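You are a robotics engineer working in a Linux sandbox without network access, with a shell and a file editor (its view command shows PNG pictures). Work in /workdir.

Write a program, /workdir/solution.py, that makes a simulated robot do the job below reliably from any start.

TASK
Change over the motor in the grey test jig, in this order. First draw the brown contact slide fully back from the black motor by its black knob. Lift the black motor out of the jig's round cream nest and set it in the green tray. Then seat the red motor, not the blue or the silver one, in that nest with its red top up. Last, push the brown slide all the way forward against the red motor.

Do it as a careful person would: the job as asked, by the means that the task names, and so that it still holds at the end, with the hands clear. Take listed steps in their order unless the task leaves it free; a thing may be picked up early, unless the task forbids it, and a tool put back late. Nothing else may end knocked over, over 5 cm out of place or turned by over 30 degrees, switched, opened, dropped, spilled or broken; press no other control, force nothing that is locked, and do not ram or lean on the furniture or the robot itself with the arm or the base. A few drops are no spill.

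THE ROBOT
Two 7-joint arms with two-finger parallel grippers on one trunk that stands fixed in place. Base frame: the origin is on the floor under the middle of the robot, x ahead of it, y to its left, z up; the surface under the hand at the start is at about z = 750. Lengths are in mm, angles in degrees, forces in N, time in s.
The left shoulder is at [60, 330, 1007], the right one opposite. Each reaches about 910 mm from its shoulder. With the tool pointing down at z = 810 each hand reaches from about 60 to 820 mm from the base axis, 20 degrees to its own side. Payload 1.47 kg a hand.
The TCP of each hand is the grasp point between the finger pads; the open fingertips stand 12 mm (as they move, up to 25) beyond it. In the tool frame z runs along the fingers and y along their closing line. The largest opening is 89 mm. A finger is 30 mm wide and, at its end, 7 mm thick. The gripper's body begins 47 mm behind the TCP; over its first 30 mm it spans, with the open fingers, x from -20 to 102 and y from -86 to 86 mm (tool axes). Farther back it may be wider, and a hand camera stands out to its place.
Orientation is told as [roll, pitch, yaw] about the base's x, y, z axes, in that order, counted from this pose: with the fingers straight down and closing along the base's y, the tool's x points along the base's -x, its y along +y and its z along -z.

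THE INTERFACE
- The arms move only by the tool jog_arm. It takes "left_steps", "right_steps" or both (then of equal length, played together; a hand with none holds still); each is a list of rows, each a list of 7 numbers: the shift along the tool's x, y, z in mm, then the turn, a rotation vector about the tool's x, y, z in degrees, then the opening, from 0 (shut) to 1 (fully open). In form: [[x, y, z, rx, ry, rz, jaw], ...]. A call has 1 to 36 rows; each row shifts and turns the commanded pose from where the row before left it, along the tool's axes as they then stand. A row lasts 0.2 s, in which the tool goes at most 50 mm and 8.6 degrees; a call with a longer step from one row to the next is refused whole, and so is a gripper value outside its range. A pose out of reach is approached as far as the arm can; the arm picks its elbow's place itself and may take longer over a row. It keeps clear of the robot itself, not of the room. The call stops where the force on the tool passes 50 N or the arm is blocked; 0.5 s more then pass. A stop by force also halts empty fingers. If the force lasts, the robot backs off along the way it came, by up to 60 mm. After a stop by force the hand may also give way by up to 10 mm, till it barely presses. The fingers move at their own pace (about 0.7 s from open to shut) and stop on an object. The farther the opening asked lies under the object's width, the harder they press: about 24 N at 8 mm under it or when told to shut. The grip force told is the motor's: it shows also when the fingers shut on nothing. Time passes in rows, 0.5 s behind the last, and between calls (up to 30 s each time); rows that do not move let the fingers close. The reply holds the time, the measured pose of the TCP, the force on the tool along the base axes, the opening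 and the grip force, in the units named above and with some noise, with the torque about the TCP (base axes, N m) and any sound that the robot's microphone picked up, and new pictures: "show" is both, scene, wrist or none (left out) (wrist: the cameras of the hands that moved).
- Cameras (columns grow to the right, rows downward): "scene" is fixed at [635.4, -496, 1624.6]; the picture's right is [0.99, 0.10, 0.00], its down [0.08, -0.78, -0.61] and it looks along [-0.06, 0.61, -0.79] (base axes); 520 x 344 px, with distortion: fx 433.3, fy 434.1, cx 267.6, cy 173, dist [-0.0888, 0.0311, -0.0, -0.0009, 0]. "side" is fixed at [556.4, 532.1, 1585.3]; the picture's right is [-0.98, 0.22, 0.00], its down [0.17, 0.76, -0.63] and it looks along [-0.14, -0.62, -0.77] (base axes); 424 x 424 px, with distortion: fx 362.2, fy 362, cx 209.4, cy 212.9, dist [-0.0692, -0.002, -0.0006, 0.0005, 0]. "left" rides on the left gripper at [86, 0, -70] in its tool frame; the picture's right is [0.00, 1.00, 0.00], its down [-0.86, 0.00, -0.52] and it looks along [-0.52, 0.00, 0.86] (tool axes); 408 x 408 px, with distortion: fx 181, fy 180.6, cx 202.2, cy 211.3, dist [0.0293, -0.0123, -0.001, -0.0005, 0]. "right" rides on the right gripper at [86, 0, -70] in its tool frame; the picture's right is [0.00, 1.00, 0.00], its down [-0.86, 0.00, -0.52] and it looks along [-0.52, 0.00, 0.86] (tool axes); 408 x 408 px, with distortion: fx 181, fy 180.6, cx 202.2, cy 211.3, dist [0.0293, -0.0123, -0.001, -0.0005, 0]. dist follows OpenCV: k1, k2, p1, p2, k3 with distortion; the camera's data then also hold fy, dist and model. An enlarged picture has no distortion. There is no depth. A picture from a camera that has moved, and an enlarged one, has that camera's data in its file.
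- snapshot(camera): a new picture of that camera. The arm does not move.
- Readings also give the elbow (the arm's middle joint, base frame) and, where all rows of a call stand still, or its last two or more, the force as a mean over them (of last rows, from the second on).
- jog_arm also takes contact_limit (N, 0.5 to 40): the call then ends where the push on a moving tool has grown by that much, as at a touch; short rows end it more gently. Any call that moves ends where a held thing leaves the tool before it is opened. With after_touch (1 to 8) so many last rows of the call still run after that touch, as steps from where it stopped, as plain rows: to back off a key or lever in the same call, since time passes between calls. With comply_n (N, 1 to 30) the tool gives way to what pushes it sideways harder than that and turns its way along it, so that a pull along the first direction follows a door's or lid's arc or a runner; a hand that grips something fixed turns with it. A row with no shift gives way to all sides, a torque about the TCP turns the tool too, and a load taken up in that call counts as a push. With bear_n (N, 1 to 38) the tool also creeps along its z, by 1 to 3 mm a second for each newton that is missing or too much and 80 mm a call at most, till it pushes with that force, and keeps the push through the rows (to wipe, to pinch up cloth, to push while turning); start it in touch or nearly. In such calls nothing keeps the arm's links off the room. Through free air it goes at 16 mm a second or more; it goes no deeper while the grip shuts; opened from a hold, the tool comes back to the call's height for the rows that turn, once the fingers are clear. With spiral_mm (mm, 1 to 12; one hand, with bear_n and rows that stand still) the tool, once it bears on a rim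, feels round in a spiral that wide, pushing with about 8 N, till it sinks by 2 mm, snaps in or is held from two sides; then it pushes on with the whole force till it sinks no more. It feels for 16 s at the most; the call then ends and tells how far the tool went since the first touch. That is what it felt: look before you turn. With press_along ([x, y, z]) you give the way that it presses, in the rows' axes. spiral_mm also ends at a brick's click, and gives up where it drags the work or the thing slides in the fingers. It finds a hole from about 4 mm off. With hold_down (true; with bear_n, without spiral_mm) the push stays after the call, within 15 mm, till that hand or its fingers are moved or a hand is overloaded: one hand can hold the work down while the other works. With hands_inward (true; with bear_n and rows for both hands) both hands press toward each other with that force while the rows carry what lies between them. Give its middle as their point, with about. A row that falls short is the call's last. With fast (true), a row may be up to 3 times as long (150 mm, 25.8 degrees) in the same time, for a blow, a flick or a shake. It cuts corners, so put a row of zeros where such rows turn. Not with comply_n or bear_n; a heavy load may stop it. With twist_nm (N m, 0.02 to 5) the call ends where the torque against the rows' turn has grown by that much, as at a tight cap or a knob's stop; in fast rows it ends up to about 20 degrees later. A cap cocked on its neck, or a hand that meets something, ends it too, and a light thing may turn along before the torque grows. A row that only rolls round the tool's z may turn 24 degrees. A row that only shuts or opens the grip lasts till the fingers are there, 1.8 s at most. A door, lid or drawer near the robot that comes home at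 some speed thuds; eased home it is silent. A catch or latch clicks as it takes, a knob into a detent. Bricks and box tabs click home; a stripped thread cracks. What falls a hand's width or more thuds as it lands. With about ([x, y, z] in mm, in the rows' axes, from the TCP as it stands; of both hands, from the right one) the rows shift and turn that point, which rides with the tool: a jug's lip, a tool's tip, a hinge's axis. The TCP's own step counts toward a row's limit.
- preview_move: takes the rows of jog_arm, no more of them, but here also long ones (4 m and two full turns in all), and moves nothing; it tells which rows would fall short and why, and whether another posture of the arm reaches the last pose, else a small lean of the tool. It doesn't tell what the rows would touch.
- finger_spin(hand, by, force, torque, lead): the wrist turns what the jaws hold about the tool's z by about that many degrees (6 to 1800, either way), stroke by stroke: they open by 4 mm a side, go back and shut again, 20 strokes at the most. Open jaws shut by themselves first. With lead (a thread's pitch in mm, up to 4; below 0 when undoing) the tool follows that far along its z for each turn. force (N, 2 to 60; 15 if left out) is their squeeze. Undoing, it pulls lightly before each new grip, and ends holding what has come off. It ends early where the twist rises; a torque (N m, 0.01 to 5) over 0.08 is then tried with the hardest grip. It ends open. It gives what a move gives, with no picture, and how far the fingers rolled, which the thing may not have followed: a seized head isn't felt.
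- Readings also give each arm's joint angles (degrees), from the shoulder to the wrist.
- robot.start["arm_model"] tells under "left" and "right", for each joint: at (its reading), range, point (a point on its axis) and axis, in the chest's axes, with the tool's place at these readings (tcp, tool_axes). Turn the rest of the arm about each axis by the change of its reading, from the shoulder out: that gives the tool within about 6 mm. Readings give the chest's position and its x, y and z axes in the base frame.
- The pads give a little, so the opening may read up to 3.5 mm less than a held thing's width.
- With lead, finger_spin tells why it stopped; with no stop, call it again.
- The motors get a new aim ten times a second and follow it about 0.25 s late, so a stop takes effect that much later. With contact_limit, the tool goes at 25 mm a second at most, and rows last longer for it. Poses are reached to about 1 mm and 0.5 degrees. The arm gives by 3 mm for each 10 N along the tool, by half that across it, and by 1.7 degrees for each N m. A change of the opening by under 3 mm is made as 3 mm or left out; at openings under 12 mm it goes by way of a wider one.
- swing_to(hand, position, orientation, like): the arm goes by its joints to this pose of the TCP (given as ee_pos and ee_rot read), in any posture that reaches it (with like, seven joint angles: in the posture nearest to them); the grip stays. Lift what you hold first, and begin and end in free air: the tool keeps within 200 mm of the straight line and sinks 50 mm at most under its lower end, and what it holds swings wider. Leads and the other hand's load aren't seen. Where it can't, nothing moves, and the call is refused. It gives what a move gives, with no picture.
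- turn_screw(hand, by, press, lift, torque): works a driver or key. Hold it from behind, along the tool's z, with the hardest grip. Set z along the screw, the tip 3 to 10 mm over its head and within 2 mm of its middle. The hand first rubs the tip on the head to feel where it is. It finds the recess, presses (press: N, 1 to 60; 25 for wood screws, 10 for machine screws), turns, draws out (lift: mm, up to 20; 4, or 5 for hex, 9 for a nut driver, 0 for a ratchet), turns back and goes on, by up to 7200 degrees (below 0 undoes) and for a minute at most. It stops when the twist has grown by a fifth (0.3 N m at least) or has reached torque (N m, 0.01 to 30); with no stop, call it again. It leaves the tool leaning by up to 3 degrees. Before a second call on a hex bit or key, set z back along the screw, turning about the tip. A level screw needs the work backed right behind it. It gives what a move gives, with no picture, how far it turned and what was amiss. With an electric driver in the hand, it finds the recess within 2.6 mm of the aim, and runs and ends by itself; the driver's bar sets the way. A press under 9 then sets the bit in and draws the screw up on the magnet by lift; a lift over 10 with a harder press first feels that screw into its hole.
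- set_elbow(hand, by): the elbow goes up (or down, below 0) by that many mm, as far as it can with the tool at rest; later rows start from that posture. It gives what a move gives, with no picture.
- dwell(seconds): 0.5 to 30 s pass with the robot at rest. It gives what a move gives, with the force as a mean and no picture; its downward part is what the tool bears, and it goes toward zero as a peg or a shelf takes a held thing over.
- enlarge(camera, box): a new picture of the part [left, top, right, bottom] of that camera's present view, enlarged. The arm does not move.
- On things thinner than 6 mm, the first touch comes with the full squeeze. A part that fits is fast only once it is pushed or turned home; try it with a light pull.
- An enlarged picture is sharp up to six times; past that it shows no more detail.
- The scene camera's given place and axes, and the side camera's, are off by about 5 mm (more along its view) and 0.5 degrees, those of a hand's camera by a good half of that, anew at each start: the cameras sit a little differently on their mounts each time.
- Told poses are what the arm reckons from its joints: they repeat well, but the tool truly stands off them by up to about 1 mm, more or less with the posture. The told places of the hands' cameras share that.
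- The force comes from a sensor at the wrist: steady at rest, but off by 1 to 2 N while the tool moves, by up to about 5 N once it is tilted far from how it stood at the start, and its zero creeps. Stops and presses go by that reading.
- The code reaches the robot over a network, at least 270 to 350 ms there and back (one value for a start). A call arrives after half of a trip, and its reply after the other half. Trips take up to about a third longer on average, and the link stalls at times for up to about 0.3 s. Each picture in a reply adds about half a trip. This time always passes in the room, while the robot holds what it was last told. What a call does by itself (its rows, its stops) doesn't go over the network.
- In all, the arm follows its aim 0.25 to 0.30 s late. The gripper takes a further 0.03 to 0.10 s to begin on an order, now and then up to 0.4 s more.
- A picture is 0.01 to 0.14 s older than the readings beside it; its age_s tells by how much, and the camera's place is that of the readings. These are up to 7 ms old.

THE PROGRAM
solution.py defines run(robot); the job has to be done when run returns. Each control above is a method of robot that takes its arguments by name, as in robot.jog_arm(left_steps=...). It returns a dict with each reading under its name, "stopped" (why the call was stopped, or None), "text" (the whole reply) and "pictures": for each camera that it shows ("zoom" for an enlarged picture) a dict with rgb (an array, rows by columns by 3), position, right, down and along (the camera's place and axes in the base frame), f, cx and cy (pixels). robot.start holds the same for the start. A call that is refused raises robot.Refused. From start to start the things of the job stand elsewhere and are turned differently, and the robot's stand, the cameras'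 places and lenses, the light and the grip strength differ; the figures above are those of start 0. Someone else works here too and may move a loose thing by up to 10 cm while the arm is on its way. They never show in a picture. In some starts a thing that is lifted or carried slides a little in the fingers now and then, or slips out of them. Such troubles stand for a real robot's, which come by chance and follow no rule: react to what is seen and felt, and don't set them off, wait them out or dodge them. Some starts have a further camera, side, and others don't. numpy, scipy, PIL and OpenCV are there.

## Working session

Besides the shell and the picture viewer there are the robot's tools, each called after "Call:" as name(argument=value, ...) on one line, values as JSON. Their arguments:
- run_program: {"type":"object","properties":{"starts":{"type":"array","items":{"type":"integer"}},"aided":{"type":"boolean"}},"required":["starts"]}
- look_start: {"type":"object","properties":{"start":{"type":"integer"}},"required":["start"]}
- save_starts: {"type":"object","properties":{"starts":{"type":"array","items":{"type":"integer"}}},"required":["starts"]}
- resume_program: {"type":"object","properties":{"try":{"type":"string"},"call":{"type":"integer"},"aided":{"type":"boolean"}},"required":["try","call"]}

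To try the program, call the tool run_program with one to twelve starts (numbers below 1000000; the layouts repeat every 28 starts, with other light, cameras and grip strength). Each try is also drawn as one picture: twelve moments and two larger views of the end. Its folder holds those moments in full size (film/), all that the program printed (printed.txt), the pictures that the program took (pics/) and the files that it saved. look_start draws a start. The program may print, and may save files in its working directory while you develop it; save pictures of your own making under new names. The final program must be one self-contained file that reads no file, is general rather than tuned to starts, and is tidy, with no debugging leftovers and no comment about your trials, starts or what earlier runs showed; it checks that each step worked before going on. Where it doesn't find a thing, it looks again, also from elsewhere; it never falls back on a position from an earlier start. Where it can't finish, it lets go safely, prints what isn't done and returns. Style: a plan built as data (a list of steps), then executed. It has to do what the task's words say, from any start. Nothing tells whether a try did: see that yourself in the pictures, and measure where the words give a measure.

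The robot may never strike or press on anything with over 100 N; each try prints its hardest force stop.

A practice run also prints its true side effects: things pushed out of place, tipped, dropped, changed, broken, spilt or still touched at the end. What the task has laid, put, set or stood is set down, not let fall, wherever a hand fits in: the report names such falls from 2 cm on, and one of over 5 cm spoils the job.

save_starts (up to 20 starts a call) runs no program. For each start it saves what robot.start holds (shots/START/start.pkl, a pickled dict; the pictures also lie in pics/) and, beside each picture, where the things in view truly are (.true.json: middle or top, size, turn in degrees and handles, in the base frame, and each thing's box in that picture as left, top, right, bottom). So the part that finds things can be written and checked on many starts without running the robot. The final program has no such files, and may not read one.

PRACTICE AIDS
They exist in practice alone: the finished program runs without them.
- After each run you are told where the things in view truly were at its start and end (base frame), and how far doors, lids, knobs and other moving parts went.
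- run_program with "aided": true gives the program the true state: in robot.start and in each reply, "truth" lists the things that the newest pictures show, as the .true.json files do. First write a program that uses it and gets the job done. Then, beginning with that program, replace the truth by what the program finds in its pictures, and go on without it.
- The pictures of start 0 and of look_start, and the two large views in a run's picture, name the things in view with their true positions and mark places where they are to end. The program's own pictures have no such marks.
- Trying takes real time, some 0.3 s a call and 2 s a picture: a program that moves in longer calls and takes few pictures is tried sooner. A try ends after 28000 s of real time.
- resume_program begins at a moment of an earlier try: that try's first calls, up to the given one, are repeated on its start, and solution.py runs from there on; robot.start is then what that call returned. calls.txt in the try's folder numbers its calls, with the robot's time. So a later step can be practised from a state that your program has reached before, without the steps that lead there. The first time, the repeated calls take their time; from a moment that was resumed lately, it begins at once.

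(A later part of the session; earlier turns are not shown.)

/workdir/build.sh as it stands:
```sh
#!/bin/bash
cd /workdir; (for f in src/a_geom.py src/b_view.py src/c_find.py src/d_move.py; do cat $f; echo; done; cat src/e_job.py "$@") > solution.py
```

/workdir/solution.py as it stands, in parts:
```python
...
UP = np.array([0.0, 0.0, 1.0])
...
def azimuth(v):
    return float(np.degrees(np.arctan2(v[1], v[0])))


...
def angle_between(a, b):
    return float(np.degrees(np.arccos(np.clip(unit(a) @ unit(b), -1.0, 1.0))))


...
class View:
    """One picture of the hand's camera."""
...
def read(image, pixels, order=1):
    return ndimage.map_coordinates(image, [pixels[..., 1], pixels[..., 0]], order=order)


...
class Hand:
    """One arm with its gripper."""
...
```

```bash
cd /workdir && cat > dev/trace.py <<'EOF'


# ---- dev trace
import pickle as _pk
np.set_printoptions(precision=1,suppress=True,linewidth=200)
_LOG=open('trace.txt','w')
def _p(*a): print(*a,file=_LOG,flush=True)
def _d(v):
    if isinstance(v,Frame):
        if v.p.ndim>1: return '..'
        return '<%s z>%.0f/%.1f x>%.0f>'%(v.p,azimuth(v.R[:,2]),angle_between(v.R[:,2],UP),azimuth(v.R[:,0]))
    if isinstance(v,(tuple,)): return '('+' '.join(map(_d,v))+')'
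    if isinstance(v,(float,np.floating)): return '%.2f'%v
    if isinstance(v,(str,bool,int,np.ndarray,type(None))): return str(v)[:110]
    return '..'
def _wrap(owner,name,pre=False):
    f=owner[name] if isinstance(owner,dict) else getattr(owner,name)
    def g(*a,**k):
        if pre: _p('>',name,_d(a))
        try: r=f(*a,**k)
        except Exception as e: _p(name,'raised',repr(e)[:200]); raise
        h=a[0]
        _p(name,'' if pre else _d(a),'->',_d(r),('at '+_d(h.pose)+' gap %s F %s t %s'%(h.gap,h._f,h._t)) if isinstance(h,Hand) else '')
        return r
    if isinstance(owner,dict): owner[name]=g
    else: setattr(owner,name,g)
_note=Hand.note
def _n(s,r):
    _note(s,r); s._f=r[s.side+'_force']; s._t=r['clock']; s._j=r[s.side+'_joint angles']
    if r.get('stopped') and 'as was asked' not in r['stopped']: _p('STOP',s.side,r['stopped'],_d(s.pose),s._j)
Hand.note=_n
for _m in ('feel','grip','can_reach'): _wrap(Hand,_m)
for _m in ('pick_up','carry'): _wrap(Job,_m,True)
for _m in ('choose_way',): _wrap(Job,_m)
for _m in ('fit_jig','fit_slide','measure_tray','measure_motor','fit_held_motor'): _wrap(globals(),_m)
_cnt=[0]; _truth=[None]
def _keep(name):
    f=globals()[name]
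    def g(views,*a):
        _cnt[0]+=1; vs=views if isinstance(views,list) else [views]
        pk=lambda x:('F',x.p,x.R) if isinstance(x,Frame) else ('Room',x.jig.p,x.jig.R,x.blocks) if isinstance(x,Room) else x if isinstance(x,(str,np.ndarray,float,tuple)) else None
        _pk.dump(dict(pics=[v._pic for v in vs],gaps=[v._gap for v in vs],on_tool=pk(vs[0].camera.on_tool),error=vs[0].camera.error,args=[pk(x) for x in a],truth=_truth[0]),open('k%02d_%s.pkl'%(_cnt[0],name),'wb'))
        _p('k%02d'%_cnt[0],name)
        return f(views,*a)
    globals()[name]=g
_vi=View.__init__
def _v(s,pic,cam,gap): _vi(s,pic,cam,gap); s._pic=pic; s._gap=gap
View.__init__=_v
for _m in ('measure_motor','spot_motors','fit_held_motor','measure_tray','fit_jig','fit_slide'): _keep(_m)
EOF
./build.sh dev/trace.py; python3 -c "
import ast;ast.parse(open('/workdir/solution.py').read())"
```

```text
(no output)
```

Call:
run_program(starts=[10,17,9])

```text
start 10: the program ran to its end; ended at 196 s after 92 calls; force stops 0; side effects: none; picture: runs/007_start10/film.png
truly, at the start (base frame, mm): run test jig contact slide middle [515.0, -130.0, 815.0], slid to 36.0 (shut 0.0, open 36.0); nutless brushless motor middle [496.0, -80.0, 802.0], turned -90.0 degrees; tested motor tray top [846.0, -83.0, 754.0], turned -174.0 degrees; nutless brushless motor middle [366.0, 85.0, 758.0], turned -96.0 degrees; run test jig nest top [515.0, -80.0, 797.0], turned -90.0 degrees; motor rotor middle [472.0, 142.0, 774.0], turned to 0.0 degrees (shut 0.0, open 360.0); motor rotor middle [474.0, 79.0, 774.0], turned to 0.0 degrees (shut 0.0, open 360.0); motor rotor middle [385.0, 83.0, 774.0], turned to 0.0 degrees (shut 0.0, open 360.0); nutless brushless motor middle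 [453.0, 142.0, 758.0], turned -91.0 degrees; nutless brushless motor middle [455.0, 77.0, 758.0], turned -85.0 degrees; untested motor tray middle [410.0, 112.0, 757.0], turned -90.0 degrees; motor rotor middle [515.0, -80.0, 817.0], turned to 0.0 degrees (shut 0.0, open 360.0); run test jig throttle dial middle [410.0, -240.0, 798.0], turned to 0.0 degrees (shut 0.0, open 150.0); spare test lead middle [717.0, -310.0, 1117.0], turned -90.0 degrees; spare test lead middle [717.0, -340.0, 1107.0], turned -90.0 degrees; spare test lead middle [717.0, -370.0, 1097.0], turned -90.0 degrees
truly, at the end (base frame, mm): run test jig contact slide middle [515.0, -130.0, 815.0], slid to 36.0 (shut 0.0, open 36.0); nutless brushless motor middle [807.0, -60.0, 759.0], turned -70.0 degrees; nutless brushless motor middle [495.0, -80.0, 802.0], turned -91.0 degrees; run test jig nest top [515.0, -80.0, 797.0], turned -90.0 degrees; motor rotor middle [472.0, 142.0, 774.0], turned to 0.0 degrees (shut 0.0, open 360.0); motor tray pack middle [458.0, 350.0, 715.0], turned -90.0 degrees; nutless brushless motor middle [453.0, 142.0, 758.0], turned -91.0 degrees; untested motor tray middle [410.0, 112.0, 757.0], turned -90.0 degrees; motor rotor middle [474.0, 79.0, 774.0], turned to 0.0 degrees (shut 0.0, open 360.0); run test jig throttle dial middle [410.0, -240.0, 798.0], turned to 0.0 degrees (shut 0.0, open 150.0); nutless brushless motor middle [455.0, 77.0, 758.0], turned -85.0 degrees; clip lead middle [332.0, -447.0, 729.0]; clip lead middle [312.0, -420.0, 725.0]; clip lead middle [321.0, -432.0, 726.0]; motor rotor middle [514.0, -81.0, 817.0], turned to 0.1 degrees (shut 0.0, open 360.0); spare test lead middle [717.0, -400.0, 1087.0], turned -90.0 degrees
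truly, parts that move: run test jig contact slide slides from 0 (shut) to 36 (open) mm: 36 at the start, -0 to 36 on the way, 36 at the end; motor rotor turns from 0 (shut) to 360 (open) degrees: 0 at the start, 0 to 0 on the way, 0 at the end; motor rotor turns from 0 (shut) to 360 (open) degrees: 0 at the start, 0 to 0 on the way, 0 at the end; motor rotor turns from 0 (shut) to 360 (open) degrees: 0 at the start, 0 to 0.1 on the way, 0.1 at the end; motor rotor turns from 0 (shut) to 360 (open) degrees: 0 at the start, -0.1 to 0 on the way, -0.1 at the end; run test jig throttle dial turns from 0 (shut) to 150 (open) degrees: 0 at the start, 0 to 0 on the way, 0 at the end; motor rotor turns from 0 (shut) to 360 (open) degrees: -0.1 at the start, -0.1 to -0.1 on the way, -0.1 at the end; motor rotor turns from 0 (shut) to 360 (open) degrees: 0.1 at the start, 0.1 to 0.1 on the way, 0.1 at the end
Done: find the jig
Done: draw the slide back
Done: set the black motor in the green tray
Done: seat the red motor in the nest
Done: push the slide forward
Done: take the hands clear

start 17: the program ran to its end; ended at 205 s after 92 calls; force stops 0; side effects: none; picture: runs/007_start17/film.png
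truly, at the start (base frame, mm): run test jig contact slide middle [515.0, -30.0, 815.0], slid to 36.0 (shut 0.0, open 36.0); nutless brushless motor middle [496.0, 20.0, 802.0], turned -90.0 degrees; tested motor tray top [857.0, 44.0, 754.0], turned 73.0 degrees; nutless brushless motor middle [366.0, 185.0, 758.0], turned -96.0 degrees; run test jig nest top [515.0, 20.0, 797.0], turned -90.0 degrees; run test jig throttle dial middle [410.0, -140.0, 798.0], turned to 0.0 degrees (shut 0.0, open 150.0); motor rotor middle [474.0, 179.0, 774.0], turned to 0.0 degrees (shut 0.0, open 360.0); motor rotor middle [385.0, 183.0, 774.0], turned to 0.0 degrees (shut 0.0, open 360.0); motor rotor middle [472.0, 242.0, 774.0], turned to 0.0 degrees (shut 0.0, open 360.0); motor rotor middle [515.0, 20.0, 817.0], turned to 0.0 degrees (shut 0.0, open 360.0); nutless brushless motor middle [455.0, 177.0, 758.0], turned -85.0 degrees; untested motor tray middle [410.0, 212.0, 757.0], turned -90.0 degrees; nutless brushless motor middle [453.0, 242.0, 758.0], turned -91.0 degrees; spare test lead middle [717.0, -210.0, 1117.0], turned -90.0 degrees; spare test lead middle [717.0, -240.0, 1107.0], turned -90.0 degrees; spare test lead middle [717.0, -270.0, 1097.0], turned -90.0 degrees
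truly, at the end (base frame, mm): run test jig contact slide middle [515.0, -30.0, 815.0], slid to 36.0 (shut 0.0, open 36.0); nutless brushless motor middle [839.0, 40.0, 759.0], turned -77.0 degrees; tested motor tray top [857.0, 44.0, 754.0], turned 73.0 degrees; nutless brushless motor middle [495.0, 20.0, 802.0], turned -89.0 degrees; run test jig nest top [515.0, 20.0, 797.0], turned -90.0 degrees; motor rotor middle [472.0, 242.0, 774.0], turned to -0.0 degrees (shut 0.0, open 360.0); motor rotor middle [474.0, 179.0, 774.0], turned to -0.0 degrees (shut 0.0, open 360.0); untested motor tray middle [410.0, 212.0, 757.0], turned -90.0 degrees; nutless brushless motor middle [453.0, 242.0, 758.0], turned -91.0 degrees; nutless brushless motor middle [455.0, 177.0, 758.0], turned -85.0 degrees; motor rotor middle [514.0, 20.0, 817.0], turned to -1.7 degrees (shut 0.0, open 360.0); motor tray pack middle [458.0, 450.0, 715.0], turned -90.0 degrees; clip lead middle [332.0, -347.0, 729.0]; clip lead middle [321.0, -332.0, 726.0]; clip lead middle [312.0, -320.0, 725.0]; run test jig throttle dial middle [410.0, -140.0, 798.0], turned to 0.0 degrees (shut 0.0, open 150.0)
truly, parts that move: run test jig contact slide slides from 0 (shut) to 36 (open) mm: 36 at the start, -0 to 36 on the way, 36 at the end; run test jig throttle dial turns from 0 (shut) to 150 (open) degrees: 0 at the start, 0 to 0 on the way, 0 at the end; motor rotor turns from 0 (shut) to 360 (open) degrees: 0 at the start, 0 to 0 on the way, -0 at the end; motor rotor turns from 0 (shut) to 360 (open) degrees: 0 at the start, 0 to 0 on the way, 0 at the end; motor rotor turns from 0 (shut) to 360 (open) degrees: 0 at the start, 0 to 0 on the way, -0 at the end; motor rotor turns from 0 (shut)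 to 360 (open) degrees: 0 at the start, 0 to 0 on the way, 0 at the end; motor rotor turns from 0 (shut) to 360 (open) degrees: 0 at the start, 0 to 0 on the way, 0 at the end; motor rotor turns from 0 (shut) to 360 (open) degrees: -0.6 at the start, -0.6 to -0.5 on the way, -0.5 at the end
Done: find the jig
Done: draw the slide back
Done: set the black motor in the green tray
Done: seat the red motor in the nest
Done: push the slide forward
Done: take the hands clear

start 9: the program ran to its end; ended at 203 s after 92 calls; force stops 0; side effects: none; picture: runs/007_start9/film.png
truly, at the start (base frame, mm): run test jig contact slide middle [565.0, -80.0, 815.0], slid to 36.0 (shut 0.0, open 36.0); nutless brushless motor middle [546.0, -30.0, 802.0], turned -90.0 degrees; tested motor tray top [881.0, -36.0, 754.0], turned 102.0 degrees; nutless brushless motor middle [416.0, 135.0, 758.0], turned -96.0 degrees; run test jig nest top [565.0, -30.0, 797.0], turned -90.0 degrees; run test jig throttle dial middle [460.0, -190.0, 798.0], turned to 0.0 degrees (shut 0.0, open 150.0); motor rotor middle [435.0, 133.0, 774.0], turned to 0.0 degrees (shut 0.0, open 360.0); untested motor tray middle [460.0, 162.0, 757.0], turned -90.0 degrees; motor rotor middle [524.0, 129.0, 774.0], turned to 0.0 degrees (shut 0.0, open 360.0); spare test lead middle [767.0, -260.0, 1117.0], turned -90.0 degrees; motor rotor middle [522.0, 192.0, 774.0], turned to 0.0 degrees (shut 0.0, open 360.0); spare test lead middle [767.0, -290.0, 1107.0], turned -90.0 degrees; spare test lead middle [767.0, -320.0, 1097.0], turned -90.0 degrees; nutless brushless motor middle [505.0, 127.0, 758.0], turned -85.0 degrees; spare test lead middle [767.0, -350.0, 1087.0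], turned -90.0 degrees; motor rotor middle [565.0, -30.0, 817.0], turned to 0.0 degrees (shut 0.0, open 360.0)
truly, at the end (base frame, mm): run test jig contact slide middle [565.0, -80.0, 815.0], slid to 36.0 (shut 0.0, open 36.0); nutless brushless motor middle [835.0, 3.0, 759.0], turned -78.0 degrees; tested motor tray top [881.0, -36.0, 754.0], turned 102.0 degrees; nutless brushless motor middle [546.0, -32.0, 802.0], turned -86.0 degrees; run test jig nest top [565.0, -30.0, 797.0], turned -90.0 degrees; motor rotor middle [522.0, 192.0, 774.0], turned to -0.0 degrees (shut 0.0, open 360.0); untested motor tray middle [460.0, 162.0, 757.0], turned -90.0 degrees; nutless brushless motor middle [503.0, 192.0, 758.0], turned -91.0 degrees; motor rotor middle [524.0, 129.0, 774.0], turned to -0.0 degrees (shut 0.0, open 360.0); nutless brushless motor middle [505.0, 127.0, 758.0], turned -85.0 degrees; motor tray pack middle [508.0, 400.0, 715.0], turned -90.0 degrees; clip lead middle [382.0, -397.0, 729.0]; clip lead middle [371.0, -382.0, 726.0]; clip lead middle [362.0, -370.0, 725.0]; run test jig throttle dial middle [460.0, -190.0, 798.0], turned to 0.0 degrees (shut 0.0, open 150.0); motor rotor middle [564.0, -30.0, 817.0], turned to -0.4 degrees (shut 0.0, open 360.0)
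truly, parts that move: run test jig contact slide slides from 0 (shut) to 36 (open) mm: 36 at the start, -0 to 36 on the way, 36 at the end; run test jig throttle dial turns from 0 (shut) to 150 (open) degrees: 0 at the start, 0 to 0 on the way, 0 at the end; motor rotor turns from 0 (shut) to 360 (open) degrees: 0 at the start, 0 to 0 on the way, 0 at the end; motor rotor turns from 0 (shut) to 360 (open) degrees: 0 at the start, 0 to 0 on the way, -0 at the end; motor rotor turns from 0 (shut) to 360 (open) degrees: 0 at the start, 0 to 0 on the way, -0 at the end; motor rotor turns from 0 (shut) to 360 (open) degrees: 0 at the start, 0 to 0 on the way, 0 at the end; motor rotor turns from 0 (shut) to 360 (open) degrees: 0.4 at the start, 0.4 to 0.4 on the way, 0.4 at the end; motor rotor turns from 0 (shut) to 360 (open) degrees: 0.4 at the start, 0.4 to 0.4 on the way, 0.4 at the end
Done: find the jig
Done: draw the slide back
Done: set the black motor in the green tray
Done: seat the red motor in the nest
Done: push the slide forward
Done: take the hands clear
```

```bash
cd /workdir; ls runs/007_start9; grep -v '^k' runs/007_start9/trace.txt | cut -c1-230
```

```text
calls.txt
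film
film.png
k01_fit_jig.pkl
k02_fit_slide.pkl
k03_measure_tray.pkl
k04_measure_motor.pkl
k05_measure_tray.pkl
k06_fit_held_motor.pkl
k07_measure_motor.pkl
k08_measure_tray.pkl
k09_spot_motors.pkl
k10_measure_motor.pkl
k11_fit_held_motor.pkl
k12_measure_motor.pkl
k13_fit_slide.pkl
pics
printed.txt
solution.py
trace.txt
fit_jig (.. <[560.1 -29.2 797. ] z>0/0.0 x>-3>) -> (<[565.3 -30.  796. ] z>0/0.0 x>0> 0.96) 
feel (.. <[565.4 -82.  853.2] z>0/180.0 x>165> 8.00) -> 1.01 at <[565.7 -81.7 854.1] z>-41/179.8 x>165> gap 40.0 F [0.1, -0.1, 0.0] t 27.4
grip (.. 5.00) -> None at <[565.4 -82.5 854.2] z>-60/179.7 x>165> gap 17.8 F [-1.6, -2.8, 1.0] t 28.9
feel (.. <[ 565.6 -126.   853.2] z>0/180.0 x>165> 12.00) -> 7.34 at <[ 565.7 -118.7  854.2] z>106/179.4 x>166> gap 17.8 F [3.2, 9.9, 1.0] t 34.4
grip (.. 36.00) -> None at <[ 565.6 -118.6  854.2] z>112/179.5 x>166> gap 35.9 F [0.0, 0.0, -0.1] t 36.4
fit_slide (.. <[565.3 -30.  796. ] z>0/0.0 x>0>) -> (36.12 0.95) 
measure_tray (..) -> <[878.8 -33.2 750. ] z>0/0.0 x>102> 
measure_motor (.. [565.3 -30.  811. ] black) -> <[565.8 -29.6 795.8] z>-134/1.3 x>-179> 
can_reach (.. <[533.   -7.8 871. ] z>-34/139.8 x>-37> <[559.6 -26.1 832.8] z>-34/139.8 x>-37> <[848.1  10.5 821. ] z>-25/140.0 x>-25> <[848.1  10.5 786. ] z>-25/140.0 x>-25>) -> True at <[541.  -12.  879.1] z>-36/156.0 x>-88> gap 
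choose_way (.. black <[565.8 -29.6 795.8] z>-134/1.3 x>-179> .. ..) -> (<[ 5.6 -4.3 37. ] z>142/140.0 x>142> 49.60 <[854.5   7.5 754. ] z>0/0.0 x>-168>) 
> pick_up (.. black <[565.8 -29.6 795.8] z>-134/1.3 x>-179> <[ 5.6 -4.3 37. ] z>142/140.0 x>142> 49.60)
feel (.. <[559.6 -26.1 832.8] z>-34/139.8 x>-37> 6.00) -> 1.59 at <[559.9 -24.8 833.7] z>-35/139.7 x>-37> gap 50.0 F [0.8, -0.7, 0.5] t 74.2
grip (.. 20.00) -> None at <[559.8 -24.7 833.9] z>-34/139.7 x>-37> gap 34.4 F [0.6, -0.6, 0.7] t 75.7
pick_up  -> <[-18.7  -0.   34. ] z>0/140.0 x>135> 
> carry (.. black <[-18.7  -0.   34. ] z>0/140.0 x>135> <[854.5   7.5 754. ] z>0/0.0 x>-168>)
carry  -> None 
measure_tray (..) -> <[883.7 -32.9 750. ] z>0/0.0 x>102> 
fit_held_motor (.. <[846.7  11.5 810.6] z>-25/140.1 x>-25> <[-18.7  -0.   34. ] z>0/140.0 x>135> black) -> (<[-17.7  -0.2  33.3] z>0/139.8 x>135> 0.97) 
feel (.. <[847.3  10.6 782.9] z>-25/140.0 x>-25> 4.00) -> 8.39 at <[847.    9.7 791.2] z>-25/139.7 x>-25> gap 34.4 F [0.8, -0.4, 0.3] t 89.8
grip (.. 49.60) -> None at <[847.    9.8 791.1] z>-25/139.7 x>-25> gap 49.2 F [0.9, -0.3, 0.2] t 91.1
measure_motor (.. [854.5   7.5 769. ] black) -> <[854.5   6.9 753.2] z>-66/0.5 x>-166> 
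measure_tray (..) -> <[878.1 -33.  750. ] z>0/0.0 x>102> 
measure_motor (.. [439.8 132.3 770. ] red) -> <[435.  133.3 753. ] z>-143/0.9 x>175> 
can_reach (.. <[433.9 132.5 838. ] z>37/179.1 x>-35> <[434.5 133.  788. ] z>37/179.1 x>-35> <[565.3 -30.  861. ] z>0/180.0 x>-30> <[565.3 -30.  826. ] z>0/180.0 x>-30>) -> True at <[439.9 132.3 845. ] z>112/179.9 x>22> gap 88.8 F 
choose_way (.. red <[435.  133.3 753. ] z>-143/0.9 x>175> .. ..) -> (<[ 0.  0. 35.] z>0/180.0 x>150> 49.60 <[565.3 -30.  796. ] z>0/0.0 x>-180>) 
> pick_up (.. red <[435.  133.3 753. ] z>-143/0.9 x>175> <[ 0.  0. 35.] z>0/180.0 x>150> 49.60)
feel (.. <[434.5 133.  788. ] z>37/179.1 x>-35> 6.00) -> 1.27 at <[435.4 133.6 787.3] z>29/179.1 x>-35> gap 50.0 F [-0.1, 0.0, 0.2] t 136.1
grip (.. 20.00) -> None at <[435.5 133.4 787.5] z>23/179.1 x>-35> gap 34.8 F [0.2, 0.3, 0.4] t 137.4
pick_up  -> <[-0.7  0.  34.5] z>0/180.0 x>150> 
> carry (.. red <[-0.7  0.  34.5] z>0/180.0 x>150> <[565.3 -30.  796. ] z>0/0.0 x>-180>)
carry  -> None 
fit_held_motor (.. <[566.7 -29.6 844.6] z>-75/179.9 x>-30> <[-0.7  0.  34.5] z>0/180.0 x>150> red) -> (<[ 0.8  0.1 32.6] z>0/177.0 x>150> 0.87) 
feel (.. <[564.7 -29.5 820.6] z>0/180.0 x>-30> 4.00) -> 10.24 at <[564.7 -30.1 830.8] z>150/179.8 x>-30> gap 34.8 F [0.1, 0.1, 0.4] t 149.7
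grip (.. 49.60) -> None at <[564.6 -30.1 830.7] z>150/179.8 x>-30> gap 49.6 F [-0.2, 0.0, 0.1] t 151.0
measure_motor (.. [565.3 -30.  811. ] red) -> <[564.5 -30.5 795.8] z>62/0.9 x>-176> 
feel (.. <[ 565.5 -118.   853.2] z>0/180.0 x>165> 8.00) -> 0.86 at <[ 565.2 -117.5  853.8] z>-15/179.7 x>165> gap 40.0 F [-0.1, -0.1, -0.1] t 176.0
grip (.. 5.00) -> None at <[ 565.  -117.7  853.7] z>-150/179.7 x>165> gap 17.8 F [-0.6, -0.7, -0.1] t 177.4
feel (.. <[565.4 -74.  853.2] z>0/180.0 x>165> 12.00) -> 8.07 at <[564.8 -82.  853.6] z>-41/179.8 x>165> gap 17.8 F [0.9, -1.5, -0.3] t 183.2
grip (.. 36.00) -> None at <[564.8 -82.  853.6] z>-41/179.8 x>165> gap 35.9 F [0.0, 0.0, -0.2] t 184.5
fit_slide (.. <[565.3 -30.  796. ] z>0/0.0 x>0>) -> (-0.15 0.92) 
```

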